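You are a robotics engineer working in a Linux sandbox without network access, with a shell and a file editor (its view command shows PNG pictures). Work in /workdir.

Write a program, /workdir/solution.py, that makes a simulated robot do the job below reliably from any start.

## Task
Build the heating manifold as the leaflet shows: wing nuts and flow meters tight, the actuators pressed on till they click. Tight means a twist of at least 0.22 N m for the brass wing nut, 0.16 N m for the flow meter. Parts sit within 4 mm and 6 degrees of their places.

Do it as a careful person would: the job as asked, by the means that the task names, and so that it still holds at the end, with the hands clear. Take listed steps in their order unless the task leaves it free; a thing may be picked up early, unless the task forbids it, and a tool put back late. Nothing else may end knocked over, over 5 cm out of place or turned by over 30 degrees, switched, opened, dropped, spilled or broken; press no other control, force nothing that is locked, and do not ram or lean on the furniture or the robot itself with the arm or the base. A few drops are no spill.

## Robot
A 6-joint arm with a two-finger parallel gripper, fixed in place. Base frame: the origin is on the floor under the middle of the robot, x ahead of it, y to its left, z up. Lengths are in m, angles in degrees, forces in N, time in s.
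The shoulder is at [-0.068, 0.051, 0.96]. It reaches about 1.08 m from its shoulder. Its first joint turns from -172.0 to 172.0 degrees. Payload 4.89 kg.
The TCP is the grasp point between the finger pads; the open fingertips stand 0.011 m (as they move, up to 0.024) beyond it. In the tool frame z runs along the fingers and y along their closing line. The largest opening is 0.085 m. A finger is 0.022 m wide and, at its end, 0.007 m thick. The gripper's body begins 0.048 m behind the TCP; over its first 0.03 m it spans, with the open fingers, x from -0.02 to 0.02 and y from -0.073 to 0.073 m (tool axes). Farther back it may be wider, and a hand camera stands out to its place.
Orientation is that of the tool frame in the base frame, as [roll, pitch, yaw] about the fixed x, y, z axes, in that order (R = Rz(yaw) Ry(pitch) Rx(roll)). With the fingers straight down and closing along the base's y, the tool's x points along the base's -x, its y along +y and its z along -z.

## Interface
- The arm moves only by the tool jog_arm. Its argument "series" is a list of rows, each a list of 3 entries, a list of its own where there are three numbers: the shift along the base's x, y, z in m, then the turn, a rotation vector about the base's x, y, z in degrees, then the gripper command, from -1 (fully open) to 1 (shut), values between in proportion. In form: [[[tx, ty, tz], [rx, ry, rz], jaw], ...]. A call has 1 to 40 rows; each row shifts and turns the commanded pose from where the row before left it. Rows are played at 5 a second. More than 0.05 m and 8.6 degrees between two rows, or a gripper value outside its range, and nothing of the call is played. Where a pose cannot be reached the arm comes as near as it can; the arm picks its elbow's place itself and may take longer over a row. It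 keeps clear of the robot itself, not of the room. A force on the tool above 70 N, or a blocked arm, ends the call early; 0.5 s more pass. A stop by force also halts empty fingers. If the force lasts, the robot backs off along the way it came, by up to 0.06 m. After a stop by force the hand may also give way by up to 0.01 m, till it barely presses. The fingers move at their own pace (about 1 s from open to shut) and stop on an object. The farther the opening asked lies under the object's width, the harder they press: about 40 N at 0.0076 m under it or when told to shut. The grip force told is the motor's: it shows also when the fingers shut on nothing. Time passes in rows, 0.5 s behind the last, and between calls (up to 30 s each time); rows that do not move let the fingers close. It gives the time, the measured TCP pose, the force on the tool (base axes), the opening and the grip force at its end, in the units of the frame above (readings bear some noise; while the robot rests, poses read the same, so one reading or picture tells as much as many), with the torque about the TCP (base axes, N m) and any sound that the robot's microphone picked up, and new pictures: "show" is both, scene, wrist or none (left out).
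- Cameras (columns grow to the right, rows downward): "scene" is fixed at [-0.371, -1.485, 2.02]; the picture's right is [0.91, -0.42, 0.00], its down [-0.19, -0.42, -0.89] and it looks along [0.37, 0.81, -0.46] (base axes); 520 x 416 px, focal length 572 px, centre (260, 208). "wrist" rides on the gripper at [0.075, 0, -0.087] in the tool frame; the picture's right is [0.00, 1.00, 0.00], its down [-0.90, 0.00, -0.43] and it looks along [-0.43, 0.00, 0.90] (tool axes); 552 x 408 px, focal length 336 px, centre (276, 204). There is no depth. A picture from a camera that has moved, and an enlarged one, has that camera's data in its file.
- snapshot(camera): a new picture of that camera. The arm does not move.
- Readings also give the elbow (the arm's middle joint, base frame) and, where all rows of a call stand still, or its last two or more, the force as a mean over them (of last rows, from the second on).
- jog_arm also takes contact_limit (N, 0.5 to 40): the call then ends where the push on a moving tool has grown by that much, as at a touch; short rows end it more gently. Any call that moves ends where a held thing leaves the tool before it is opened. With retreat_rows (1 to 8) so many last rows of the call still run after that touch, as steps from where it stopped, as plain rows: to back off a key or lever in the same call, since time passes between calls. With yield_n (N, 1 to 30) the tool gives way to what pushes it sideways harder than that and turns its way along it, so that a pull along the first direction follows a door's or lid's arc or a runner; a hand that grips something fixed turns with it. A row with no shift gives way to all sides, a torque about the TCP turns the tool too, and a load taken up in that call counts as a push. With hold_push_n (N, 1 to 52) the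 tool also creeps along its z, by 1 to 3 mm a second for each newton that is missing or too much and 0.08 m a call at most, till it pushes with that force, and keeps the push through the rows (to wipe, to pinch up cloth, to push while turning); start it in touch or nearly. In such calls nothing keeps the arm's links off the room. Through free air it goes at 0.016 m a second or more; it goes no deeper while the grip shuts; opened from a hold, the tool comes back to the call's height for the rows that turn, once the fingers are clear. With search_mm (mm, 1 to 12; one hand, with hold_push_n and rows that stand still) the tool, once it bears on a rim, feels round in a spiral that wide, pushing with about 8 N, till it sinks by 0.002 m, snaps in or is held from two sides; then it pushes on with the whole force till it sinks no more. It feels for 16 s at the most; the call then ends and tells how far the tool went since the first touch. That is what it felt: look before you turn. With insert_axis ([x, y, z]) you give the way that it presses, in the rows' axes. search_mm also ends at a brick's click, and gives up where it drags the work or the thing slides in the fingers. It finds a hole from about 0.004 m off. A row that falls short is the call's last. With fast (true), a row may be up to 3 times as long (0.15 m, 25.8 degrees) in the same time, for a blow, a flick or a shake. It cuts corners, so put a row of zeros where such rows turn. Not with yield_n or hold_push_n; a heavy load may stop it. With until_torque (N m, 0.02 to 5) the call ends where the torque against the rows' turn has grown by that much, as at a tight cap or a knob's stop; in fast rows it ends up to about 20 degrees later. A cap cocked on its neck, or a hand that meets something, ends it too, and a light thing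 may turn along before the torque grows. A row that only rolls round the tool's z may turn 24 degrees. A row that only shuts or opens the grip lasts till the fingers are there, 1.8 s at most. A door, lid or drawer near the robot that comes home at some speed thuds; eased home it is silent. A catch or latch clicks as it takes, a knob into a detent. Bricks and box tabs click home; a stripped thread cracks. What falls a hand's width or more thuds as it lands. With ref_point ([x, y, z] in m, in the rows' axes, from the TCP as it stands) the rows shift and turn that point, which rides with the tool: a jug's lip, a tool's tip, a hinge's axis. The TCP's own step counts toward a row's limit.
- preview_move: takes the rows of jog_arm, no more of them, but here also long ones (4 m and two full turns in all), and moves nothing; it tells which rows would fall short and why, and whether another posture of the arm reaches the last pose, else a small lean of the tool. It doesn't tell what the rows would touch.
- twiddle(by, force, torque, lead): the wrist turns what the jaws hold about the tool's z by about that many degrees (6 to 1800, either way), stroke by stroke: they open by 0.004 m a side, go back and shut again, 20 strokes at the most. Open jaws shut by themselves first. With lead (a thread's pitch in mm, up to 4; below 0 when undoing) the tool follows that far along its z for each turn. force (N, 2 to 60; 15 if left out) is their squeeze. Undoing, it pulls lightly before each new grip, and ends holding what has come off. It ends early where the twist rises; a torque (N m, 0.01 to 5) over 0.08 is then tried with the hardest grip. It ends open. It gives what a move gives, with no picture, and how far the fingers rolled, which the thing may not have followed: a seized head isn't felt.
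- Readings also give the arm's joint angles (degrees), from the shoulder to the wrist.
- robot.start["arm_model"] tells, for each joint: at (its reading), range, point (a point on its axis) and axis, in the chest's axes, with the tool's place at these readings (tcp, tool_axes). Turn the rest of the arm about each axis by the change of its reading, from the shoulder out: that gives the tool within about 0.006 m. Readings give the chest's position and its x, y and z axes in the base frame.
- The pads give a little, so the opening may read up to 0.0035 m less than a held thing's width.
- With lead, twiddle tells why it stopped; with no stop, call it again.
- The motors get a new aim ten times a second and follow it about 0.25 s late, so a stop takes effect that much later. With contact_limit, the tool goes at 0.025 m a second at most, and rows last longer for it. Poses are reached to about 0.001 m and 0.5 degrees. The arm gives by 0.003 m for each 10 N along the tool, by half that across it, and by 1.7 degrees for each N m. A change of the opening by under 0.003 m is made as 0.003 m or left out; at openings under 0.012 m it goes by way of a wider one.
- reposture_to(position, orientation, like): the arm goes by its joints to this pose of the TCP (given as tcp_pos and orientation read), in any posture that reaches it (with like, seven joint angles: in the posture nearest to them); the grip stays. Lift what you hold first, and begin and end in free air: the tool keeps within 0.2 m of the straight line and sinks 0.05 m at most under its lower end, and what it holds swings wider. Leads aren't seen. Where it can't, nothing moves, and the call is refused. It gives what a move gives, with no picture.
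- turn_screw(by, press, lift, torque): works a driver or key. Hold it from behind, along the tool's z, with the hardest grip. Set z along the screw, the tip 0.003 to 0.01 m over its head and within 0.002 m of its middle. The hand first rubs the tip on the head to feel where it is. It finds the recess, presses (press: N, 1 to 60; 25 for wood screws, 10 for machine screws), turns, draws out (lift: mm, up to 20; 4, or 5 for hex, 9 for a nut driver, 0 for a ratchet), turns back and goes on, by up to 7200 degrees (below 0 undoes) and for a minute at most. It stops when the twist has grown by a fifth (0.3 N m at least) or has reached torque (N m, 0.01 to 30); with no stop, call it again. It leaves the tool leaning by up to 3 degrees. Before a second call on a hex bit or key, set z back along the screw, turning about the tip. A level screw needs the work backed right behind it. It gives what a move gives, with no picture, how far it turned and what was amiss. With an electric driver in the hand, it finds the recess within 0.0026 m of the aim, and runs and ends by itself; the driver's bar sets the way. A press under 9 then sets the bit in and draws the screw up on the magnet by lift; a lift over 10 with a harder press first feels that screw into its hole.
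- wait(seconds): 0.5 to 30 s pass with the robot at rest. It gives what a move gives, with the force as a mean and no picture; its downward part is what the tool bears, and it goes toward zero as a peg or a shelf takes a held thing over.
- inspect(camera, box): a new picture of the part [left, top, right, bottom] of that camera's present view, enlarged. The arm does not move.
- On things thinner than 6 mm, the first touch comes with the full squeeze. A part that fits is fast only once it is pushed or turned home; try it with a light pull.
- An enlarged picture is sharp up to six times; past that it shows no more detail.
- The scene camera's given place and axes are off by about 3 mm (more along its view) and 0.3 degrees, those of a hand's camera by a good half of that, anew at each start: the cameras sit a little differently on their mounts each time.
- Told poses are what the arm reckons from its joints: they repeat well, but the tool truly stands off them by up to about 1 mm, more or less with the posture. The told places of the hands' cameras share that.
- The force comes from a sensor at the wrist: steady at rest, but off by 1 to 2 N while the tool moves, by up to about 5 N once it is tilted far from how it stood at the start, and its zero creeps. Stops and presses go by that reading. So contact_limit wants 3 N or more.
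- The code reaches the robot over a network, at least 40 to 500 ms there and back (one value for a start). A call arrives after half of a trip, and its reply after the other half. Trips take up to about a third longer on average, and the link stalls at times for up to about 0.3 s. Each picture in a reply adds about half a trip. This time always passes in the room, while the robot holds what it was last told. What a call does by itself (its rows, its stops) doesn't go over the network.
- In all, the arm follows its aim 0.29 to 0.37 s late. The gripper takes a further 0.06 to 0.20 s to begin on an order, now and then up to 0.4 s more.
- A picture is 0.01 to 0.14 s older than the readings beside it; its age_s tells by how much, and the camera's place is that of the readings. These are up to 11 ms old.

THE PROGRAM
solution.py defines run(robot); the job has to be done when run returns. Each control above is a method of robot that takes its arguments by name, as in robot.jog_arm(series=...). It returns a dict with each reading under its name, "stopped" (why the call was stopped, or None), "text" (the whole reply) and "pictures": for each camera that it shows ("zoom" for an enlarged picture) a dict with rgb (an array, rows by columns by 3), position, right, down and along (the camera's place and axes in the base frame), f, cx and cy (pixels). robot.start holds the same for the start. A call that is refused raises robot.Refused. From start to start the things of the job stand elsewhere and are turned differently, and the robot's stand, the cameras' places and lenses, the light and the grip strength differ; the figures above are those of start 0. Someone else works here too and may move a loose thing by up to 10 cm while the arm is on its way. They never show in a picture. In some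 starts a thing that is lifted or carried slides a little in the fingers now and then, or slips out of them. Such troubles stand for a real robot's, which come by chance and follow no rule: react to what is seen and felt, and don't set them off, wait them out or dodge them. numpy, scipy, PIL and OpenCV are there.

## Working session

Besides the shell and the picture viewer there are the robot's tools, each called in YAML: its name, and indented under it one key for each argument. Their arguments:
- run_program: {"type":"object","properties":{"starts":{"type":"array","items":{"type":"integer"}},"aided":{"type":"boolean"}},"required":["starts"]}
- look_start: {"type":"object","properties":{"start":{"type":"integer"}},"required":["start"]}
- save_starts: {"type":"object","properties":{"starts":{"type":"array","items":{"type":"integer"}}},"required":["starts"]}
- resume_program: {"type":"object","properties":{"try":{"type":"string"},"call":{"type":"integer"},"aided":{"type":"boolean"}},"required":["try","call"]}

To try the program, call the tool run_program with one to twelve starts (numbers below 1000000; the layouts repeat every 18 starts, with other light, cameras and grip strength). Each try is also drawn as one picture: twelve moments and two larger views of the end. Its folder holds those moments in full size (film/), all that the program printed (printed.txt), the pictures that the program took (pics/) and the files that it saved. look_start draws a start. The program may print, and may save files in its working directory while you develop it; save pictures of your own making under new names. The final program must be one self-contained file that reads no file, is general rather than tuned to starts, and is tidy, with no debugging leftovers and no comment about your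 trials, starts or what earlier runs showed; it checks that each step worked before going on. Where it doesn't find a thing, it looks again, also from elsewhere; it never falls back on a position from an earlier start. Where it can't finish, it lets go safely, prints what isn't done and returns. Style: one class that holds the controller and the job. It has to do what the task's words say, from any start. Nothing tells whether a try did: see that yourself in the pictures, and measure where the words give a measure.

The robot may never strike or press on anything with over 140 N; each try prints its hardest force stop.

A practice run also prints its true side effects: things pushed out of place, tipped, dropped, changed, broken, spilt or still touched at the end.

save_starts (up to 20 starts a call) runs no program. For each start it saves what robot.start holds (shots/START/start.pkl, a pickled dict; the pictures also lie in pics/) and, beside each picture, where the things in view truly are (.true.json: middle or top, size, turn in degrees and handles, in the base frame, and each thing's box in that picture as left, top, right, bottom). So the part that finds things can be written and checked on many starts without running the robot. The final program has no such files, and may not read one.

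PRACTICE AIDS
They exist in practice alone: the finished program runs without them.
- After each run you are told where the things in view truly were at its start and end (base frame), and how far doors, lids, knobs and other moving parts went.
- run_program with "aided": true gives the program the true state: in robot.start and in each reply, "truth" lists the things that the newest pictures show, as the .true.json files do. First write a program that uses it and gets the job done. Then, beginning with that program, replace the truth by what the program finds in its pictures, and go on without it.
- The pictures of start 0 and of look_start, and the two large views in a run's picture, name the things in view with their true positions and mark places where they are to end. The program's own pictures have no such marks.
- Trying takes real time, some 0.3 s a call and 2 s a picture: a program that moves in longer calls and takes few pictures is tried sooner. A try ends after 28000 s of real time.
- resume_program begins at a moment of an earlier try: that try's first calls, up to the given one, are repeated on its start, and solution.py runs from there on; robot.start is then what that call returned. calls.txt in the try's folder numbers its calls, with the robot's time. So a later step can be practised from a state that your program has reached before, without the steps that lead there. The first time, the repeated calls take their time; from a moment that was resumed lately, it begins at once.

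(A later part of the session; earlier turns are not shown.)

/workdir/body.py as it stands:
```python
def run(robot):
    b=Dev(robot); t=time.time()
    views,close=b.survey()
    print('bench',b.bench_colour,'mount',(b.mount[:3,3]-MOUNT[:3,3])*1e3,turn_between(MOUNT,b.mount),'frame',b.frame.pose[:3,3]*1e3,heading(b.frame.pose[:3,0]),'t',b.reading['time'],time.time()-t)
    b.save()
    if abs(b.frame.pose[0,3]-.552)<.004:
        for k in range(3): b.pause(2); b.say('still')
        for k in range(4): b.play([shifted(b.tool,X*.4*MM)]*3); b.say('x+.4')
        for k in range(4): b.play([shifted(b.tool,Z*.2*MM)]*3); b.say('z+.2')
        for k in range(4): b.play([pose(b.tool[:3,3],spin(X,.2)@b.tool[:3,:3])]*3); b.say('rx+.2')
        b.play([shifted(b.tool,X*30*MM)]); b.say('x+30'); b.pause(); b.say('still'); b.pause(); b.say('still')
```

```bash
cd /workdir; cat src/c_vision.py src/d_search.py
```

```text
# --------------------------------------------------------------------- vision

def colour_maps(rgb, bench_colour):
    """How much each pixel looks like each material, judged against the bench top's colour."""
    image = cv2.GaussianBlur(rgb.astype(np.float32), (0, 0), 0.8)
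    logs = np.log(image / (bench_colour / bench_colour[1]).astype(np.float32) + 6)
    redness, blueness = logs[..., 0] - logs[..., 1], logs[..., 2] - logs[..., 1]
    light = logs[..., 1] - np.float32(np.log(bench_colour[1] + 6))
    red, blue = ramp(redness, 0.25, 0.85), ramp(blueness - redness, 0.55, 1.15)
    glint = ramp(light, 0.35, 0.7) * ramp(-blueness, -0.12, 0.02)
    brass = np.minimum(ramp(-blueness, 0.15, 0.65) + glint, 1) * (1 - red)
    neutral = ramp(blueness - redness, 0.08, 0.32) * (1 - blue) * (1 - glint)
    shade = ramp(-light, 0.2, 0.55) * (1 - brass) * (1 - red) * (1 - blue)
    pink = ramp(redness + np.minimum(blueness, 0) + 0.25 * ramp(light, 0.1, 0.6), 0.08, 0.4)
    wood = ramp(-blueness, 0.05, 0.3) * (1 - red)
    return {"red": red, "blue": blue, "pink": pink, "brass": brass, "wood": wood, "light": light, "dark": -light,
            "grey": neutral * ramp(light, 0.95, 0.65),
            "white": neutral * ramp(np.exp(light), 1.2, 2.6),
            "black": np.minimum(neutral * ramp(light, 0.55, 0.15) + shade, 1),
            "glass": np.maximum(ramp(blueness - redness, 0.0, 0.2), pink),
            "no bench": np.max([red, blue, brass, wood, neutral, shade], axis=0)}


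def project(view, points):
    x, y, z = view.pose[:3, :3].T @ (np.reshape(points, (-1, 3)) - view.pose[:3, 3]).T
    scale = view.f / np.maximum(z, 1e-3)
    return np.stack([view.centre[0] + x * scale, view.centre[1] + y * scale], -1).reshape(*np.shape(points)[:-1], 2)


def rays_of(view, pixels):
    local = (np.atleast_2d(pixels) - view.centre) / view.f
    return unit(np.c_[local, np.ones(len(local))]) @ view.pose[:3, :3].T


def on_level(view, pixels, height):
    """Where the rays of the pixels meet a horizontal plane."""
    rays, eye = rays_of(view, pixels), view.pose[:3, 3]
    return eye + rays * (height - eye[2]) / np.minimum(rays[:, 2:], -0.05)


def in_picture(view, pixels, border=0):
    return np.all((pixels > border) & (pixels < view.size - border), axis=-1)


def sample(image, pixels):
    at = (pixels - 0.5).astype(np.float32)
    return cv2.remap(image, at[..., 0], at[..., 1], cv2.INTER_LINEAR, borderMode=cv2.BORDER_REPLICATE)


def outline(view, solids, where, others=(), count=300):
    """Visible points on the colour borders of a shape, with their outward picture normals."""
    eye = view.pose[:3, 3]
    shown = [s for s in solids if s.colour in view.maps and s.colour != "glass"]
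    edges = np.vstack([s.edges for s in shown])
    colours = np.concatenate([[s.colour] * len(s.edges) for s in shown])
    facing = np.einsum("eij,ej->ei", edges[:, 2:], apply(inverse(where), eye) - edges[:, 0]) > 0
    rim = facing[:, 0] != facing[:, 1]
    ends, outward = apply(where, edges[rim, :2]), edges[rim, 2:].sum(1) @ where[:3, :3].T
    pixels = np.clip(project(view, ends), -view.size, 2 * view.size)
    marks = np.r_[0, np.cumsum(np.linalg.norm(pixels[:, 1] - pixels[:, 0], axis=1) + 1e-6)]
    steps = np.arange(1.0, marks[-1], max(2.0, marks[-1] / count))
    k = np.searchsorted(marks, steps) - 1
    along = ends[k, 1] - ends[k, 0]
    points = ends[k, 0] + along * ((steps - marks[k]) / np.diff(marks)[k])[:, None]
    across = np.cross(along, points - eye)
    across *= np.sign(np.sum(across * outward[k], axis=1, keepdims=True) + 1e-15)
    normals, pixels = unit(across @ view.pose[:3, :2]), project(view, points)
    inside = colours[rim][k]
    scene = [(solids, where), *view.hand, *others]
    depth, colour = first_hit(eye, rays_of(view, np.vstack([pixels - normals, pixels + normals])), scene)
    (depth_in, depth_out), (colour_in, outside) = np.split(depth, 2), np.split(colour, 2)
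    keep = (colour_in == inside) & (outside != inside) & (outside != "hand") & in_picture(view, pixels, 3)
    keep &= np.minimum(depth_in, depth_out) > np.linalg.norm(points - eye, axis=1) - 6 * MM
    return points[keep], pixels[keep], normals[keep], inside[keep]


def find_edges(view, pixels, normals, colours, reach):
    """How far along its normal each point's material really ends, and how clearly."""
    step = max(0.5, reach / 16)
    gap = int(round(max(1.5, 2 * step) / step))
    half = int(reach / step) + 1
    offsets = np.arange(-half - gap, half + gap + 1) * step
    profile = np.zeros((len(pixels), len(offsets)))
    for colour in set(colours):
        these = colours == colour
        profile[these] = sample(view.maps[colour], pixels[these, None] + normals[these, None] * offsets[:, None])
    drop = profile[:, :-2 * gap] - profile[:, 2 * gap:]
    offsets = offsets[gap:-gap]
    best = np.argmax(np.minimum(drop, 1) * (1 - 0.5 * (offsets / reach) ** 2), axis=1)
    strength = drop[np.arange(len(best)), best]
    peak = np.maximum(drop - 0.5 * strength[:, None], 0) + 1e-9
    peak *= np.abs(np.arange(len(offsets)) - best[:, None]) <= 2 * gap
    return peak @ offsets / peak.sum(1), ramp(strength, 0.1, 0.4)


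def edge_equations(view, solids, where, others, reach):
    """The outline's misfits in pixels, their weights, and their slopes by a twist about the origin."""
    points, pixels, normals, colours = outline(view, solids, where, others)
    if not len(points):
        return np.zeros(0), np.zeros(0), np.zeros((0, 6))
    misfit, weight = find_edges(view, pixels, normals, colours, reach)
    local = apply(inverse(view.pose), points)
    push = np.c_[normals, -np.sum(normals * local[:, :2], axis=1) / local[:, 2]] * view.f / local[:, 2:]
    push = push @ view.pose[:3, :3].T
    return misfit, weight, np.c_[push, np.cross(points, push)]


def twists(where, slides, turns):
    """Columns of one-sigma twists: slides in mm along, and turns in degrees about, vectors at a pose."""
    columns = [np.r_[np.asarray(v) * MM, 0, 0, 0] for v in slides]
    columns += [np.r_[np.cross(where[:3, 3], np.radians(w)), np.radians(w)] for w in turns]
    return np.array(columns).T


def twisted(where, twist):
    shift = twist[:3] + np.cross(twist[3:], where[:3, 3])
    return pose(where[:3, 3] + shift, Rotation.from_rotvec(twist[3:]).as_matrix() @ where[:3, :3])


def pixels_per_mm(view, where):
    return view.f * MM / np.linalg.norm(where[:3, 3] - view.pose[:3, 3])


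def solve(misfit, weight, slopes, so_far, reach):
    """A robust least-squares step in units of the prior's sigmas."""
    step = np.zeros(slopes.shape[1])
    for scale in (reach, reach / 2, reach / 4):
        w = weight / (1 + ((misfit - slopes @ step) / np.maximum(scale, 0.5)) ** 2) ** 2
        w = w / np.maximum(reach / 2, 1.0) ** 2
        step = np.linalg.solve(slopes.T @ (w[:, None] * slopes) + np.eye(len(step)),
                               slopes.T @ (w * misfit) - so_far)
    return step


def fit(views, solids, where, slides, turns, others=(), reaches=(6, 4, 2, 1, 0.5)):
    """Moves a shape onto its edges, searching so many mm at each round. Gives pose and support."""
    so_far = np.zeros(len(slides) + len(turns))
    for reach in reaches:
        free = twists(where, slides, turns)
        spans = [max(2.5, reach * pixels_per_mm(view, where)) for view in views]
        parts = [edge_equations(view, solids, where, others, span) for view, span in zip(views, spans)]
        misfit, weight, slopes = (np.concatenate(column) for column in zip(*parts))
        if len(misfit) < 12:
            return where, 0.0
        spans = np.repeat(spans, [len(part[0]) for part in parts])
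        step = solve(misfit, weight, slopes @ free, so_far, spans)
        so_far += step
        where = twisted(where, free @ step)
    left = np.abs(misfit - slopes @ free @ step)
    return where, float(np.sum(weight * (left < np.maximum(1.0, spans / 2))) / (len(left) + 25))



def silhouette(view, scene, grow=0):
    """The pixels that the (solids, pose) pairs cover."""
    mask = np.zeros(view.size[::-1], np.uint8)
    for solids, where in scene:
        for s in solids:
            points = apply(where, s.corners)
            points = points[apply(inverse(view.pose), points)[:, 2] > 5 * MM]
            if len(points) > 2:
                cv2.fillConvexPoly(mask, cv2.convexHull(project(view, points).clip(-9999, 9999).astype(np.int32)), 1)
    return cv2.dilate(mask, np.ones((2 * grow + 1,) * 2, np.uint8)) > 0


@functools.lru_cache(maxsize=None)
def marks_of(name, rest):
    """Points that show a resting thing's colours and, last, points round it that show the bare bench.

    Each group also tells which of its points are in sight, by the camera's elevation and bearing.
    """
    kind, random = KINDS[name], np.random.default_rng(0)
    groups = []
    for colour in sorted({s.colour for s in kind.solids} & TELLING):
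        edges = np.vstack([s.edges[:, :2] + unit(s.centre - s.edges[:, :2]) * min(0.25 * s.radius, 2 * MM + 0.03 * s.radius)
                           for s in kind.solids if s.colour == colour])
        lengths = np.linalg.norm(edges[:, 1] - edges[:, 0], axis=1)
        picked = edges[random.choice(len(edges), 48, p=lengths / lengths.sum())]
        points = apply(kind.rests[rest], picked[:, 0] + (picked[:, 1] - picked[:, 0]) * random.random((48, 1)))
        groups.append((colour, points, (colour, "")))
    ground = apply(kind.rests[rest], kind.corners)[:, :2]
    hull = ConvexHull(np.vstack([ground + toward(a)[:2] * 7 * MM for a in range(0, 360, 45)]))
    ring = hull.points[np.r_[hull.vertices, hull.vertices[0]]]
    run = np.r_[0, np.cumsum(np.linalg.norm(np.diff(ring, axis=0), axis=1))]
    steps = np.linspace(0, run[-1], 48, endpoint=False)
    groups.append(("no bench", np.c_[np.interp(steps, run, ring[:, 0]), np.interp(steps, run, ring[:, 1]), 0 * steps], ("",)))
    eyes = [(toward(bearing) * np.cos(up) + Z * np.sin(up)) * 0.6
            for up in np.radians((35, 55, 75)) for bearing in range(0, 360, 20)]
    scene = [(kind.solids, kind.rests[rest])]
    return [(colour, points, np.reshape([np.isin(first_hit(eye, unit(points - eye), scene)[1], shows)
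                                         for eye in eyes], (3, 18, -1))) for colour, points, shows in groups]


def colour_match(views, name, rest, places, level):
    """How well the pictures' colours agree with the thing at each (x, y, yaw) row of places."""
    groups = marks_of(name, rest)
    cos, sin = np.cos(places[:, 2:]), np.sin(places[:, 2:])
    x, y, z = np.vstack([points for _, points, _ in groups]).T
    world = np.stack([places[:, :1] + cos * x - sin * y, places[:, 1:2] + sin * x + cos * y, level + z + 0 * cos], -1)
    shown, visible, facing = np.zeros((3, len(groups), len(places)))
    for view in views:
        east, north = (view.pose[:2, 3] - places[:, :2]).T
        up = np.digitize(np.degrees(np.arctan2(view.pose[2, 3] - level, np.hypot(east, north))), (45, 65))
        bearing = np.round(np.degrees(np.arctan2(north, east) - places[:, 2]) / 20).astype(int) % 18
        for k, pixels in enumerate(np.split(project(view, world), len(groups), axis=1)):
            colour, _, in_sight = groups[k]
            free = sample(view.free, pixels) * in_sight[up, bearing]
            shown[k] += (free * sample(view.maps[colour], pixels)).sum(1)
            visible[k] += free.sum(1)
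            facing[k] += in_sight.mean(2)[up, bearing] / len(views)
    share, weight = shown / (visible + 12), np.minimum(facing[:-1], 0.6) + 1e-6
    return (share[:-1] * weight).sum(0) / weight.sum(0) - 0.6 * share[-1]


def rough_poses(views, name, rest, view, pixels, level):
    """Tries the thing on a patch of its key colour in many ways and narrows down on the best headings."""
    kind, random = KINDS[name], np.random.default_rng(0)
    period = np.radians(kind.symmetry if kind.rests[rest][2, 2] > 0.9 else 360)
    marks = next(points for colour, points, _ in marks_of(name, rest) if colour == kind.key)
    marks, yaws = marks[random.integers(len(marks), size=1200)], random.uniform(0, period, 1200)
    spots = on_level(view, pixels[random.integers(len(pixels), size=1200)], level + marks[:, 2:])
    places = np.c_[(spots - Rotation.from_rotvec(yaws[:, None] * Z).apply(marks))[:, :2], yaws]
    size = np.abs(kind.corners).max()
    spread = np.array([0.06 * size + 4 * MM] * 2 + [(0.06 + 6 * MM / size) * (period > 0)])
    for rivals in (14, 10, 7, 5, 4, 3):
        scores = colour_match(views, name, rest, places, level)
        if scores.max() < (0.1 if rivals > 10 else 0.2):
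            return []
        best = []
        while len(best) < rivals and scores.max() > -1:
            best.append((scores.max(), places[np.argmax(scores)]))
            apart = places - best[-1][1]
            scores[(np.cos(apart[:, 2]) > 0.94) & (np.hypot(*apart.T[:2]) < max(0.15 * size, 15 * MM))] = -1
        places = np.array([place for _, place in best])
        places = np.vstack([places, np.repeat(places, 50, axis=0) + random.normal(size=(50 * len(best), 3)) * spread])
        spread = spread * 0.65
    return [(score, pose((x, y, level), spin(Z, np.degrees(yaw))) @ kind.rests[rest])
            for score, (x, y, yaw) in best if score > 0.8 * best[0][0]]


def middle_of(name, where):
    corners = KINDS[name].corners
    return apply(where, (corners.min(0) + corners.max(0)) / 2)


def best_views(views, spot):
    """The views that have a spot in or near their picture, those with the most central one first."""
    offsets = [np.abs((project(view, spot) - view.centre) / view.size + (0, 0.1)).max() for view in views]
    return [views[k] for k in np.argsort(offsets) if offsets[k] < 0.7]


def fit_resting(views, name, where, others, reaches=(6, 4, 2, 1, 0.5)):
    """Fits a thing that keeps its height and tilt, in those views that have it in sight."""
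    corners = apply(where, KINDS[name].corners)
    views = [view for view in views if in_picture(view, project(view, corners)).any()]
    if not views:
        return where, 0.0
    others = [(solids, at) for solids, at in others if np.linalg.norm(at[:2, 3] - where[:2, 3]) < 0.35]
    return fit(views, KINDS[name].solids, where, (10 * X, 10 * Y), (15 * Z,), others, reaches)


def identify(views, names, view, pixels, known, level):
    """The (score, name, pose) that best explains a patch. Unusual ways of resting are tried last."""
    best = (0,)
    for rest in range(3):
        for name in (name for name in names if rest < len(KINDS[name].rests)):
            for match, where in rough_poses(views, name, rest, view, pixels, level):
                where, support = fit_resting(views, name, where, known)
                score = np.sqrt(support * match) * (0.9 if rest else 1)
                best = max(best, (score, name, where), key=lambda option: option[0])
        if best[0] > 0.65 or best[0] < 0.1:
            break
    return best


def search(views, names, known, level=BENCH):
    """Explains patches of colour that no known thing accounts for. Gives (score, name, pose), best first."""
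    key, found = KINDS[names[0]].key, []
    for view in views:
        view.free = np.pad(~silhouette(view, [*view.hand, *known], 2)[1:-1, 1:-1], 1).astype(np.float32)
    for view in views:
        strong = cv2.medianBlur(view.maps[key] * view.free, 3) > 0.4
        tried = np.zeros_like(strong)
        while True:
            tried |= silhouette(view, [(KINDS[n].solids, where) for score, n, where in found if score > SURE], 3)
            patches = (strong & ~tried).astype(np.uint8)
            count, labels, stats, _ = cv2.connectedComponentsWithStats(patches)
            largest = 1 + np.argmax(stats[1:, cv2.CC_STAT_AREA]) if count > 1 else 0
            if not largest or stats[largest, cv2.CC_STAT_AREA] < (25 if key in ("brass", "red") else 90):
                break
            patch = (labels == largest).astype(np.uint8)
            pixels = cv2.findContours(patch, cv2.RETR_EXTERNAL, cv2.CHAIN_APPROX_NONE)[0][0][:, 0] + 0.5
            spot = on_level(view, pixels.mean(0), level)[0]
            near = [view, *(v for v in best_views(views, spot) if v is not view)][:4]
            best = identify(near, names, view, pixels, known, level) if np.hypot(*spot[:2]) < 1.5 else (0,)
            explained = best[0] > SURE and silhouette(view, [(KINDS[best[1]].solids, best[2])], 3)[labels == largest].any()
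            if best[0] > LIKELY:
                found.append(best)
            if not explained:
                tried |= labels == largest
    distinct = []
    for option in sorted(found, key=lambda option: -option[0]):
        if all(np.linalg.norm(middle_of(*option[1:]) - middle_of(*other[1:])) > 22 * MM for other in distinct):
            distinct.append(option)
    return distinct


SURE, LIKELY = 0.5, 0.25
TELLING = {"red", "blue", "pink", "glass", "brass", "white", "black", "wood", "grey"}
```

```bash
cd /workdir; cat src/e_arm.py src/f_grips.py
```

```text
# ------------------------------------------------------------ arm and clearance

SHOULDER = np.array([0.06, 0, 0.96])
UPPER_ARM, FOREARM, OFFSET, WRIST, HAND = 0.425, 0.392, 0.134, 0.1, 0.242
RANGES = np.array([(-168, 168), (-90, 108), (9, 158), (-60, 268), (15, 165), (-172, 172)])
MOUNT = pose((0.075, 0, -0.087), Rotation.from_euler("xz", (-25.47, 90), degrees=True).as_matrix())
CELL, CELLS = 2 * MM, 1400


def joints_of(tool):
    """The six joint angles of a tool pose, elbow up; None where the arm can't take it."""
    x, z = tool[:3, 0], tool[:3, 2]
    wrist = tool[:3, 3] - HAND * z - SHOULDER
    if np.hypot(*wrist[:2]) < 0.25:
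        return None
    pan = np.arctan2(wrist[1], wrist[0]) - np.arcsin(OFFSET / np.hypot(*wrist[:2]))
    out, side = np.array([np.cos(pan), np.sin(pan), 0]), np.array([-np.sin(pan), np.cos(pan), 0])
    link = (z @ out * Z - z[2] * out) / max(np.hypot(z @ out, z[2]), 1e-9)
    ahead, up = (wrist - WRIST * link) @ out, wrist[2] - WRIST * link[2]
    bend = (ahead ** 2 + up ** 2 - UPPER_ARM ** 2 - FOREARM ** 2) / (2 * UPPER_ARM * FOREARM)
    if abs(bend) > 1:
        return None
    elbow = np.arccos(bend)
    lift = np.arctan2(ahead, up) - np.arctan2(FOREARM * np.sin(elbow), UPPER_ARM + FOREARM * bend)
    joints = np.degrees([pan, lift, elbow, lift + elbow + np.arctan2(link[2], link @ out),
                         np.arccos(np.clip(side @ z, -1, 1)), np.arctan2(link @ tool[:3, 1], -link @ x)])
    return joints if np.all((joints > RANGES[:, 0]) & (joints < RANGES[:, 1])) else None


def arm_at(joints):
    """The tool pose at these joint angles, and points on the underside of the forearm and wrist."""
    pan, lift, elbow, pitch, swing, roll = np.radians(joints)
    out, side = np.array([np.cos(pan), np.sin(pan), 0]), np.array([-np.sin(pan), np.cos(pan), 0])
    middle = SHOULDER + UPPER_ARM * (np.sin(lift) * out + np.cos(lift) * Z)
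    end = middle + FOREARM * (np.sin(lift + elbow) * out + np.cos(lift + elbow) * Z)
    slope = pitch - lift - elbow
    link = np.cos(slope) * out + np.sin(slope) * Z
    ahead = np.sin(slope) * out - np.cos(slope) * Z
    z, across = np.cos(swing) * side + np.sin(swing) * ahead, np.sin(swing) * side - np.cos(swing) * ahead
    x, y = np.cos(roll) * -link + np.sin(roll) * across, np.sin(roll) * link + np.cos(roll) * across
    wrist = end + OFFSET * side + WRIST * link
    spine = np.array([middle * 0.4 + end * 0.6, middle * 0.2 + end * 0.8, end - 0.02 * side, end + 0.05 * side,
                      end + OFFSET * side, end + OFFSET * side - 0.03 * link, wrist - 0.05 * link, wrist, wrist - 0.03 * z])
    return pose(wrist + HAND * z, np.c_[x, y, z]), (spine[:, None] + BOWL).reshape(-1, 3)


BOWL = 0.055 * np.array([toward(a) * np.cos(down) - Z * np.sin(down) for down in (0, 0.6, 1.2) for a in range(0, 360, 45)])


def skin(solids, spacing):
    """Points spread over the faces of the solids."""
    points = []
    for s in solids:
        for corners in s.corners[ConvexHull(s.corners).simplices]:
            n = int(np.linalg.norm(corners - np.roll(corners, 1, axis=0), axis=1).max() / spacing) + 1
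            shares = np.array([(i, j, n - i - j) for i in range(n + 1) for j in range(n + 1 - i)]) / n
            points.append(shares @ corners)
    points = np.vstack([s.corners for s in solids] + points)
    corners = sum(len(s.corners) for s in solids)
    keep = np.unique(np.round(points / spacing), axis=0, return_index=True)[1]
    return points[np.union1d(keep, np.arange(corners))]


@functools.lru_cache(maxsize=None)
def hand_points(opening_mm):
    """Points on the fingers, and points on the rest of the hand."""
    solids = hand_shape(opening_mm)
    return skin(solids[:4], 4 * MM), skin(solids[4:], 9 * MM)


@functools.lru_cache(maxsize=None)
def thing_points(name):
    return skin(KINDS[name].solids, (9 if "bar" in name else 5) * MM)


def cells_of(points):
    return np.clip(points[:, :2] / CELL + CELLS / 2, 0, CELLS - 1).astype(int)


def relief(scene):
    """Maps of the scene's height over the bench, keyed by the margin in mm that they add round things."""
    heights = np.zeros((CELLS, CELLS), np.float32)
    for solids, where in scene:
        for s in solids:
            cells = cells_of(apply(where, s.corners))
            rows, columns = np.mgrid[tuple(slice(low, high + 1) for low, high in zip(cells.min(0), cells.max(0)))]
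            ground = np.stack([(rows + 0.5 - CELLS / 2) * CELL, (columns + 0.5 - CELLS / 2) * CELL], -1)
            normals = s.planes[:, :3] @ where[:3, :3].T
            room = normals @ where[:3, 3] - s.planes[:, 3] - ground @ normals[:, :2].T
            room += 0.4 * CELL * np.hypot(*normals.T[:2])
            upward = normals[:, 2] > -1e-6
            bounds = room / np.where(upward, np.maximum(normals[:, 2], 1e-6), normals[:, 2])
            top, bottom = bounds[..., upward].min(-1), bounds[..., ~upward].max(-1)
            heights[rows, columns] = np.maximum(heights[rows, columns], np.where(top >= bottom, top - BENCH, 0))
    maps = {}
    for margin in (2, 4, 8, 16):
        grown = cv2.dilate(heights, cv2.getStructuringElement(cv2.MORPH_ELLIPSE, (margin + 1,) * 2))
        maps[margin] = np.where(grown > 0, grown + max(1, margin / 2) * MM, 0.7 * MM)
    return maps


def above(heights, points, by=0.0):
    return bool(np.all(points[:, 2] - BENCH - by > heights[tuple(cells_of(points).T)]))


def is_clear(maps, tool, opening, margin=2):
    """Whether the arm reaches a pose with the fingers so many mm, and all else a little more, from everything."""
    joints = joints_of(tool)
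    if joints is None:
        return False
    fingers, body = hand_points(round(opening / MM))
    return (above(maps[margin], apply(tool, fingers)) and above(maps[max(margin, 4)], apply(tool, body), 4 * MM)
            and above(maps[16], arm_at(joints)[1]))


def between(a, b, share):
    return pose(a[:3, 3] + (b[:3, 3] - a[:3, 3]) * share, spin(turn_between(a, b), share) @ a[:3, :3])


def line(a, b, stride=0.045, turn=8.0):
    """Even steps from pose a, which is left out, to pose b."""
    count = int(max(np.linalg.norm(b[:3, 3] - a[:3, 3]) / stride, np.linalg.norm(turn_between(a, b)) / turn)) + 1
    return [between(a, b, k / count) for k in range(1, count + 1)]


def swing(a, b, stride=0.045, turn=8.0):
    """Steps from the joint angles a, which are left out, to the joint angles b."""
    tools = [arm_at(joints)[0] for joints in np.linspace(a, b, 9)]
    count = int(8 * max(max(np.linalg.norm(q[:3, 3] - p[:3, 3]) / stride, np.linalg.norm(turn_between(p, q)) / turn)
                        for p, q in zip(tools, tools[1:]))) + 1
    return [arm_at(joints)[0] for joints in np.linspace(a, b, count + 1)[1:]]


def route(maps, start, goal, opening, load=np.zeros((0, 3))):
    """Legs, as joint angles, that take the hand and the points of its load over everything. None if there are none."""
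    def free(legs, margin):
        return all(is_clear(maps, tool, opening, margin) and above(maps[margin], apply(tool, load))
                   for a, b in legs for tool in swing(a, b, 0.012, 4.0))

    def lifted(tool, height):
        rise = max(0.0, BENCH + height - apply(tool, outer)[:, 2].min())
        for inward in np.arange(0, 0.3, 0.01):
            joints = joints_of(shifted(tool, Z * rise - unit(flat(tool[:3, 3] - SHOULDER)) * inward))
            if joints is not None:
                return joints
        return joints_of(tool)

    outer = np.vstack([*hand_points(round(opening / MM)), load])
    first, last = joints_of(start), joints_of(goal)
    if first is None or last is None:
        return None
    if np.abs(first - last).max() < 12 and free([(first, last)], 4):
        return [(first, last)]
    for margin in (8, 2):
        for height in (0.11, 0.16, 0.22, 0.3):
            stops = [first, lifted(start, height), lifted(goal, height), last]
            legs = list(zip(stops, stops[1:]))
            if free(legs[1:2], 16) and free(legs[::2], margin):
                return [(a, b) for a, b in legs if np.abs(a - b).max() > 0.01]
    return None


def looking_at(spot, bearing, elevation, distance):
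    """The tool pose from which the wrist camera looks at a spot, facing that bearing."""
    along = spin(toward(bearing + 90), elevation) @ toward(bearing)
    right = toward(bearing + 90)
    return pose(spot - along * distance, np.c_[right, np.cross(along, right), along]) @ inverse(MOUNT)


# ---------------------------------------------------------------------- grips

def hold(point, across, width, depths, cost=0.0, rolls=(0,)):
    """A way to pinch a thing: where, along which of its axes (None: any across z), how wide and how deep."""
    return SimpleNamespace(point=np.array(point) * MM, across=across, width=width * MM,
                           depths=np.array(depths) * MM, cost=cost, rolls=rolls)


BAR_HOLDS = [hold((-12, 0, 18), Y, 36, (12,))]
HOLDS = {
    "flow bar": BAR_HOLDS,
    "return bar": BAR_HOLDS,
    "clamp": [hold((0, y, 15), X, 19.4, (8, 4.5), abs(y) / 30, (0, -10, 10, -20, 20)) for y in (0, -30, 30, -56, 56)],
    "nut": [hold((0, 0, 17), X, 38.3, (11, 6.5, 5)), hold((0, 0, 11.2), Z, 22, (6, 4), 1.5)],
    "meter": [hold((0, 0, 16), None, 25.4, (9, 5.5)), hold((0, 0, 32), Z, 64, (9, 6), 1.5)],
    "ring": [hold((0, 0, 7.5), None, 28.8, (5.5, 3.5)), hold((0, 0, 7.5), Z, 15, (9,), 1.0)],
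    "actuator": [hold((0, 0, 33), None, 42.9, (12, 7)), hold((0, 0, 28), Z, 56, (10, 6), 1.5)],
}
SLACK = 11 * MM
NARROWNESS = {8: 0.0, 4: 0.3, 2: 1.2}


def closing_lines(where, how):
    """The directions, near enough to level, along which the fingers may close."""
    axis = where[:3, 2]
    if how.across is not None:
        lines = [where[:3, :3] @ how.across]
    elif abs(axis[2]) > 0.7:
        lines = [unit(np.cross(toward(a), axis)) for a in range(0, 180, 15)]
    else:
        lines = [spin(axis, roll) @ unit(np.cross(axis, Z)) for roll in (0, -10, 10, -20, 20, -30, 30)]
    return [k * line for line in lines if abs(line[2]) < 0.52 for k in SIDES]


def grips_of(name, where):
    """Grips that keep the fingertips off the bench, cheapest first. inside: the thing's pose in the hand."""
    grips = []
    for how in HOLDS[name]:
        point = apply(where, how.point)
        for y, lean, roll in itertools.product(closing_lines(where, how), np.arange(-60, 61, 7.5), how.rolls):
            z = spin(y, lean) @ unit(y * y[2] - Z)
            square = np.c_[np.cross(y, z), y, z]
            axes = spin(unit(np.cross(y, Z)), roll) @ square
            tilt, (x_up, y_up, z_up) = angle(axes[:, 2], -Z), axes[2]
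            for depth, aside in itertools.product(how.depths, (0, 3 * MM, 6 * MM) if lean else (0,)):
                lowest = point[2] + z_up * depth - abs(x_up) * (11 * MM - aside) - abs(y_up) * (how.width / 2 + 12.5 * MM)
                if tilt < 62 and lowest > BENCH + 1 * MM:
                    offset = (np.sign(x_up) * aside, 0, depth - tip_reach(how.width))
                    cost = how.cost + (tilt / 45) ** 2 + 3 * abs(y_up) + aside / (12 * MM) + 1 - depth / how.depths[0]
                    grips.append(SimpleNamespace(
                        tool=pose(point + axes @ offset, axes), width=how.width, cost=cost,
                        inside=inverse(pose(point + square @ offset, square)) @ where))
    return sorted(grips, key=lambda grip: grip.cost)


def backed(tool, distance):
    """The pose so far out of a grip: as near to straight up as the flat pads allow."""
    return shifted(tool, unit(Z - tool[2, 1] * tool[:3, 1]) * distance)


def narrowness(maps, tool, width):
    """The cost of the little room that the open fingers have at a pose; infinite if they have none."""
    if joints_of(tool) is None or joints_of(backed(tool, 60 * MM)) is None:
        return np.inf
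    if not is_clear(maps, tool, width + SLACK) or not is_clear(maps, backed(tool, 30 * MM), width + SLACK):
        return np.inf
    return next(cost for margin, cost in NARROWNESS.items() if is_clear(maps, tool, width + SLACK, margin))


def placings(maps, inside, width, goals):
    """The (cost, goal) of those goals where a thing that is held like this can be let go."""
    for goal in goals:
        cost = narrowness(maps, goal @ inverse(inside), width)
        if cost < np.inf:
            yield cost, goal


def best_grip(maps, grips, goals, most_tilt):
    """The cheapest grip that can take the thing and leave it at one of the goals, which all stand alike."""
    best, least = None, np.inf
    for grip in grips:
        if grip.cost >= least:
            break
        end = goals[0] @ inverse(grip.inside)
        tilt = angle(end[:3, 2], -Z)
        cost = grip.cost + (tilt / 45) ** 2
        if tilt > most_tilt or cost >= least:
            continue
        fingers, body = (apply(end, points)[:, 2].min() - BENCH for points in hand_points(round(grip.width / MM)))
        if fingers > 1 * MM and body > 8 * MM:
            cost += narrowness(maps, grip.tool, grip.width)
            if cost < least:
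                cost += next(placings(maps, grip.inside, grip.width, goals), (np.inf,))[0]
            if cost < least:
                best, least = grip, cost
    return best


def turned(where, step):
    """The pose at every so many degrees about the vertical through its origin."""
    return [pose(where[:3, 3], spin(Z, a) @ where[:3, :3]) for a in np.arange(0, 360, step)]


def free_spots(maps, area, count=8):
    """Places within an area of the bench, well in reach, that are farthest from everything."""
    step = 4
    room = cv2.distanceTransform((maps[2][::step, ::step] < 1 * MM).astype(np.uint8), cv2.DIST_L2, 5) * step * CELL
    places = (np.indices(room.shape).reshape(2, -1).T * step + 0.5 - CELLS / 2) * CELL
    inside = -(places @ area[:, :2].T + area[:, 2]).max(1)
    worth = np.minimum(np.minimum(room.ravel(), 0.11), inside + 0.05)
    worth -= 0.5 * np.maximum(np.abs(np.linalg.norm(places - SHOULDER[:2], axis=1) - 0.68) - 0.1, 0)
    worth[(inside < 0) | (room.ravel() < 0.03)] = -1
    spots = []
    while len(spots) < count and worth.max() > 0:
        spots.append(np.r_[places[np.argmax(worth)], BENCH])
        worth[np.linalg.norm(places - spots[-1][:2], axis=1) < 0.05] = -1
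    return spots
```

```bash
cd /workdir; cat src/g_job.py; cat mk.py hooks.py dev.py
```

```text
# ------------------------------------------------------------------------ job

class Trouble(Exception):
    """A step did not go as meant."""


class ManifoldBuilder:
    """Drives the robot, keeps track of the things on the bench and builds the manifold."""

    def __init__(self, robot):
        self.robot, self.reading = robot, robot.start
        self.opening, self.mount = 85 * MM, MOUNT
        self.bench_colour = self.area = self.ahead = self.frame = None
        self.things = []
        self.held = self.inside = None

    # moving

    @property
    def tool(self):
        turn = Rotation.from_euler("xyz", self.reading["orientation"], degrees=True)
        return pose(self.reading["tcp_pos"], turn.as_matrix())

    def play(self, tools, **options):
        """Moves through the poses, one a row. Tells whether the robot stopped early."""
        jaw = float(np.clip(1 - self.opening / (42.5 * MM), -1, 1))
        rows = [[(b[:3, 3] - a[:3, 3]).tolist(), turn_between(a, b).tolist(), jaw]
                for a, b in zip([self.tool, *tools], tools)]
        for first in range(0, len(rows), 40):
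            self.reading = self.robot.jog_arm(series=rows[first:first + 40], **options)
            if self.reading["stopped"]:
                return True
        return False

    def pause(self, rows=1, **options):
        return self.play([self.tool] * rows, **options)

    def set_fingers(self, opening):
        self.opening = opening
        self.pause()

    def glide(self, goal, stride=0.03, **options):
        return self.play(line(self.tool, goal, stride), **options)

    def scene(self, but=()):
        return [(KINDS[thing.name].solids, thing.pose) for thing in self.things
                if thing is not self.held and not any(thing is other for other in but)]

    def travel(self, goal, opening=None, maps=None):
        """Goes to a pose over the top of everything; an empty hand takes the given opening on the way."""
        opening = opening or self.opening
        load = apply(self.inside, thing_points(self.held.name)) if self.held else np.zeros((0, 3))
        legs = route(maps or relief(self.scene()), self.tool, goal, self.reading["opening"] if self.held else opening, load)
        if legs is None:
            raise Trouble("no clear way")
        self.opening = opening
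        if self.play([tool for a, b in legs for tool in (*swing(a, b), arm_at(b)[0])]):
            raise Trouble(f"stopped on the way: {self.reading['stopped']}")

    # looking

    def view_of(self, picture):
        """A wrist picture with its colour maps, and with the camera's pose as calibrated."""
        axes = np.c_[picture["right"], picture["down"], picture["along"]]
        tool = pose(self.reading["tcp_pos"], Rotation.from_matrix(axes).as_matrix() @ MOUNT[:3, :3].T)
        rgb = np.asarray(picture["rgb"])
        bench_colour = self.bench_colour if self.bench_colour is not None else np.median(rgb[..., 1]) * np.array([1.23, 1, 0.77])
        return SimpleNamespace(
            tool=tool, pose=tool @ self.mount, f=picture["f"], centre=np.array([picture["cx"], picture["cy"]]),
            size=np.array(rgb.shape[1::-1]), rgb=rgb, maps=colour_maps(rgb, bench_colour),
            hand=[(hand_shape(round(self.reading["opening"] / MM))[:8], tool)])

    def look(self):
        self.pause(2, show="wrist")
        return self.view_of(self.reading["pictures"]["wrist"])

    def look_at(self, spot, bearing, elevation, distance):
        """Takes a picture of a spot from as near to the asked viewpoint as the arm can get."""
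        maps = relief(self.scene())
        outward = (heading(spot - SHOULDER) - bearing + 180) % 360 - 180
        for share, lower, farther in sorted(itertools.product((0, 0.5, 1), (0, 1, 2, 3), (0, 1, 2)), key=sum):
            tool = looking_at(spot, bearing + share * outward, elevation - 8 * lower, distance + 0.05 * farther)
            if is_clear(maps, tool, self.opening, 16):
                self.travel(tool, maps=maps)
                return self.look()
        raise Trouble("no viewpoint")

    def add(self, name, where):
        self.things.append(SimpleNamespace(name=name, pose=where, fitted=False))
        return self.things[-1]

    def all_of(self, name):
        return [thing for thing in self.things if thing.name == name]

    def discover(self, views, names, least):
        """Adds those of the named things that are still unknown and show in the views."""
        names = [name for name in names if len(self.all_of(name)) < KINDS[name].count]
        for score, name, where in search(views, names, self.scene()) if names else ():
            if score > least and len(self.all_of(name)) < KINDS[name].count:
                self.add(name, where)

    def find_frame(self):
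        camera = self.robot.start["pictures"]["scene"]
        place, along = np.array(camera["position"]), np.array(camera["along"])
        first = heading(place + along * (BENCH - place[2]) / along[2] - SHOULDER)
        for turn in (0, 25, -25, 50, -50, 80, -80, 110, -110):
            if abs(first + turn) < 150:
                view = self.look_at(flat(SHOULDER) + toward(first + turn) * 0.76 + Z * BENCH, first + turn, 62, 0.58)
                self.discover([view], ["frame"], 0.45)
            if self.things:
                self.frame = self.things[0]
                across = self.frame.pose[:3, 1]
                self.ahead = heading(across * np.sign(across @ (self.frame.pose[:3, 3] - SHOULDER)))
                around = [self.spot(x, y) for x in np.linspace(-0.45, 0.45, 40) for y in np.linspace(-0.3, 0.1, 20)]
                pixels = project(view, np.array(around))
                columns, rows = pixels[in_picture(view, pixels)].astype(int).T
                colours = view.rgb[rows, columns][~silhouette(view, [*view.hand, *self.scene()], 4)[rows, columns]]
                warmth = colours[:, 0] / (colours[:, 2] + 1.0)
                self.bench_colour = np.median(colours[warmth > 0.85 * np.median(warmth)], axis=0)
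                return
        raise Trouble("the frame is nowhere to be seen")

    def spot(self, right, ahead):
        """A place on the bench, from the frame's middle as the robot faces it."""
        return self.frame.pose[:3, 3] + toward(self.ahead - 90) * right + toward(self.ahead) * ahead

    def sweep(self, shift=0.0):
        """Pictures of the whole working area, in a near and a far row."""
        rights = np.linspace(-0.42, 0.42, 5) + shift
        places = [(right, -0.1) for right in rights] + [(right, 0.18) for right in rights[::-1]]
        return [self.look_at(self.spot(*place), self.ahead, 66, 0.53) for place in places]

    def calibrate(self, views):
        """Finds where the camera truly sits on the hand, from views of the frame from several sides."""
        so_far = np.zeros(10)
        for reach in (5, 3, 2, 1, 0.7, 0.5):
            frame_free = twists(self.frame.pose, (10 * X, 10 * Y, 0.5 * Z), (5 * Z,))
            mount_free = twists(self.mount, 2 * np.eye(3), 0.2 * np.eye(3))
            parts = []
            for view in views:
                span = max(2.5, reach * pixels_per_mm(view, self.frame.pose))
                misfit, weight, slopes = edge_equations(view, KINDS["frame"].solids, self.frame.pose, self.scene([self.frame]), span)
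                axes = view.tool[:3, :3].T
                parts.append((misfit, weight, np.c_[slopes @ frame_free, -slopes @ twists(view.pose, 2 * axes, 0.2 * axes)],
                              np.full(len(misfit), span)))
            misfit, weight, slopes, spans = (np.concatenate(column) for column in zip(*parts))
            step = solve(misfit, weight, slopes, so_far, spans)
            so_far += step
            self.frame.pose, self.mount = twisted(self.frame.pose, frame_free @ step[:4]), twisted(self.mount, mount_free @ step[4:])
            for view in views:
                view.pose = view.tool @ self.mount

    def survey(self):
        self.find_frame()
        views = self.sweep()
        self.frame.pose = fit_resting(views, "frame", self.frame.pose, [])[0]
        for name in ("return bar", "flow bar", "leaflet"):
            self.discover(views, [name], 0.3)
        close = [self.look_at(self.spot(0, 0), self.ahead + turn, elevation, 0.36)
                 for turn, elevation in ((90, 64), (0, 48), (0, 82), (-90, 64))]
        self.calibrate(close + views)
        return views, close
# mk.py [body.py] -> solution.py ; body files add dev hooks and define run()
import sys,glob
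s=''.join(open(f).read() for f in sorted(glob.glob('/workdir/src/[a-y]_*.py')))
if len(sys.argv)>1:
    s+=open('/workdir/hooks.py').read()+open(sys.argv[1]).read()
    if len(sys.argv)>2:
        import base64; s+='\nSTATE=%r\n'%base64.b64encode(open(sys.argv[2],'rb').read())
else: s+=open('/workdir/src/z_run.py').read()
open('/workdir/solution.py','w').write(s); compile(s,'solution.py','exec')

import pickle,base64,time
np.set_printoptions(precision=2,suppress=True,linewidth=170)
class Spy:
    def __init__(s,r): s.r=r; s.n=0; s.start=r.start; s.Refused=r.Refused; s.log=open('log.txt','w')
    def __getattr__(s,k):
        f=getattr(s.r,k)
        def g(**a):
            s.n+=1; out=f(**a)
            rows=a.get('series'); b={k:v for k,v in a.items() if k!='series'}
            if rows: b['rows']=len(rows); b['d']=np.sum([r[0] for r in rows],0)*1e3; b['r']=np.sum([r[1] for r in rows],0); b['jaw']=round(rows[-1][2],2)
            s.log.write(f"{s.n} {k} {b}\n    -> "+' | '.join(l for l in out['text'].split('\n') if not l.startswith(('chest','elbow')))+'\n'); s.log.flush()
            return out
        return g
def dump_view(v,name):
    cv2.imwrite(name+'.png',v.rgb[:,:,::-1])
    pickle.dump(dict(tool=v.tool,pose=v.pose,f=v.f,centre=v.centre,rgb=v.rgb,opening=v.opening,bench=v.bench),open(name+'.pkl','wb'))
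def overlay(v,items,name,others=()):
    im=(255*(v.rgb[:,:,::-1]/255.)**.8).astype(np.uint8)
    for solids,where in items:
        if any(s.colour in v.maps for s in solids):
            for p in outline(v,solids,where,others,count=700)[1]: im[min(int(p[1]),im.shape[0]-1),min(int(p[0]),im.shape[1]-1)]=(0,255,0)
    cv2.imwrite(name+'.png',im[::-1,::-1])
class Dev(ManifoldBuilder):
    def __init__(s,robot):
        super().__init__(Spy(robot)); s.nv=0
        if 'STATE' in globals():
            s.__dict__.update(pickle.loads(base64.b64decode(STATE))); s.reading=robot.start
    def view_of(s,picture,*a,**k):
        v=super().view_of(picture,*a,**k); v.opening=s.reading['opening']; v.bench=s.bench_colour; v.n=s.robot.n
        dump_view(v,'v%03d'%s.robot.n); return v
    def save(s):
        pickle.dump({k:v for k,v in s.__dict__.items() if k not in('robot','reading')},open('state%03d.pkl'%s.robot.n,'wb')); print('state at call',s.robot.n)
    def say(s,tag):
        r=s.reading; print(s.robot.n,tag,'t',r['time'],np.array(r['tcp_pos'])*1e3,r['orientation'],'F',r['contact_force'],'T',r['torque'],'op',r['opening'],r['grip_force'],r['stopped'] or '',r.get('sound',''))
import os,pickle,glob,sys
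_d=os.path.dirname(os.path.abspath(__file__))
for _f in sorted(glob.glob(_d+'/src/[a-f]_*.py')): exec(compile(open(_f).read(),_f,'exec'))
np.set_printoptions(precision=4,suppress=True,linewidth=150)
if 'MOUNT' not in globals(): MOUNT=pose((0.075,0,-0.087),Rotation.from_euler('xz',(-25.47,90),degrees=True).as_matrix())
def rundir(st): return glob.glob(f'/workdir/runs/00[56]_start{st}')[0]+'/'
def benchcol(st): return np.median(pickle.load(open(rundir(st)+'s1.pkl','rb'))[0]['rgb'][20:250].reshape(-1,3),0)
def truth(st): return pickle.load(open(rundir(st)+'truth.pkl','rb'))
def mkview(f,st,corr=np.eye(4),hand=True):
    pic,l=pickle.load(open(f if f.endswith('.pkl') else f+'.pkl','rb'))
    R=Rotation.from_matrix(np.c_[pic['right'],pic['down'],pic['along']]).as_matrix()
    told=pose(pic['position'],R)
    v=SimpleNamespace(told=told,pose=told@corr,f=pic['f'],centre=np.array([pic['cx'],pic['cy']]),size=np.array(pic['rgb'].shape[1::-1]),rgb=pic['rgb'],maps=colour_maps(pic['rgb'],benchcol(st)),hand=[])
    tool=pose(l['tcp_pos'],Rotation.from_euler('xyz',l['orientation'],degrees=True).as_matrix()); v.tool=tool
    if '/00' not in f or '/008' in f:
        Rt=R@MOUNT[:3,:3].T; v.tool=tool=pose(tool[:3,3],Rt); v.told=tool@MOUNT; v.pose=v.told@corr
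    if hand: v.hand=[(hand_shape(round(l['opening']/MM))[:8],tool)]
    return v
def draw(view,items,scale=1.0,others=(),gamma=0.8):
    im=(255*(view.rgb[:,:,::-1]/255.)**gamma).astype(np.uint8)
    im=cv2.resize(im,None,fx=scale,fy=scale,interpolation=cv2.INTER_CUBIC)
    for solids,where in items:
        P,px,n,c=outline(view,solids,where,others,count=900)
        for p in px*scale:
            im[min(int(p[1]),im.shape[0]-1),min(int(p[0]),im.shape[1]-1)]=(0,255,0)
    return im[::-1,::-1].copy()
def stack(ims,cols,name):
    rows=[ims[i:i+cols] for i in range(0,len(ims),cols)]
    out=[]
    for r in rows:
        H=max(i.shape[0] for i in r); out.append(np.hstack([np.pad(i,((0,H-i.shape[0]),(0,0),(0,0))) for i in r]))
    W=max(i.shape[1] for i in out)
    cv2.imwrite(f'/workdir/pics/{name}.png',np.vstack([np.pad(i,((0,0),(0,W-i.shape[1]),(0,0))) for i in out]))
```

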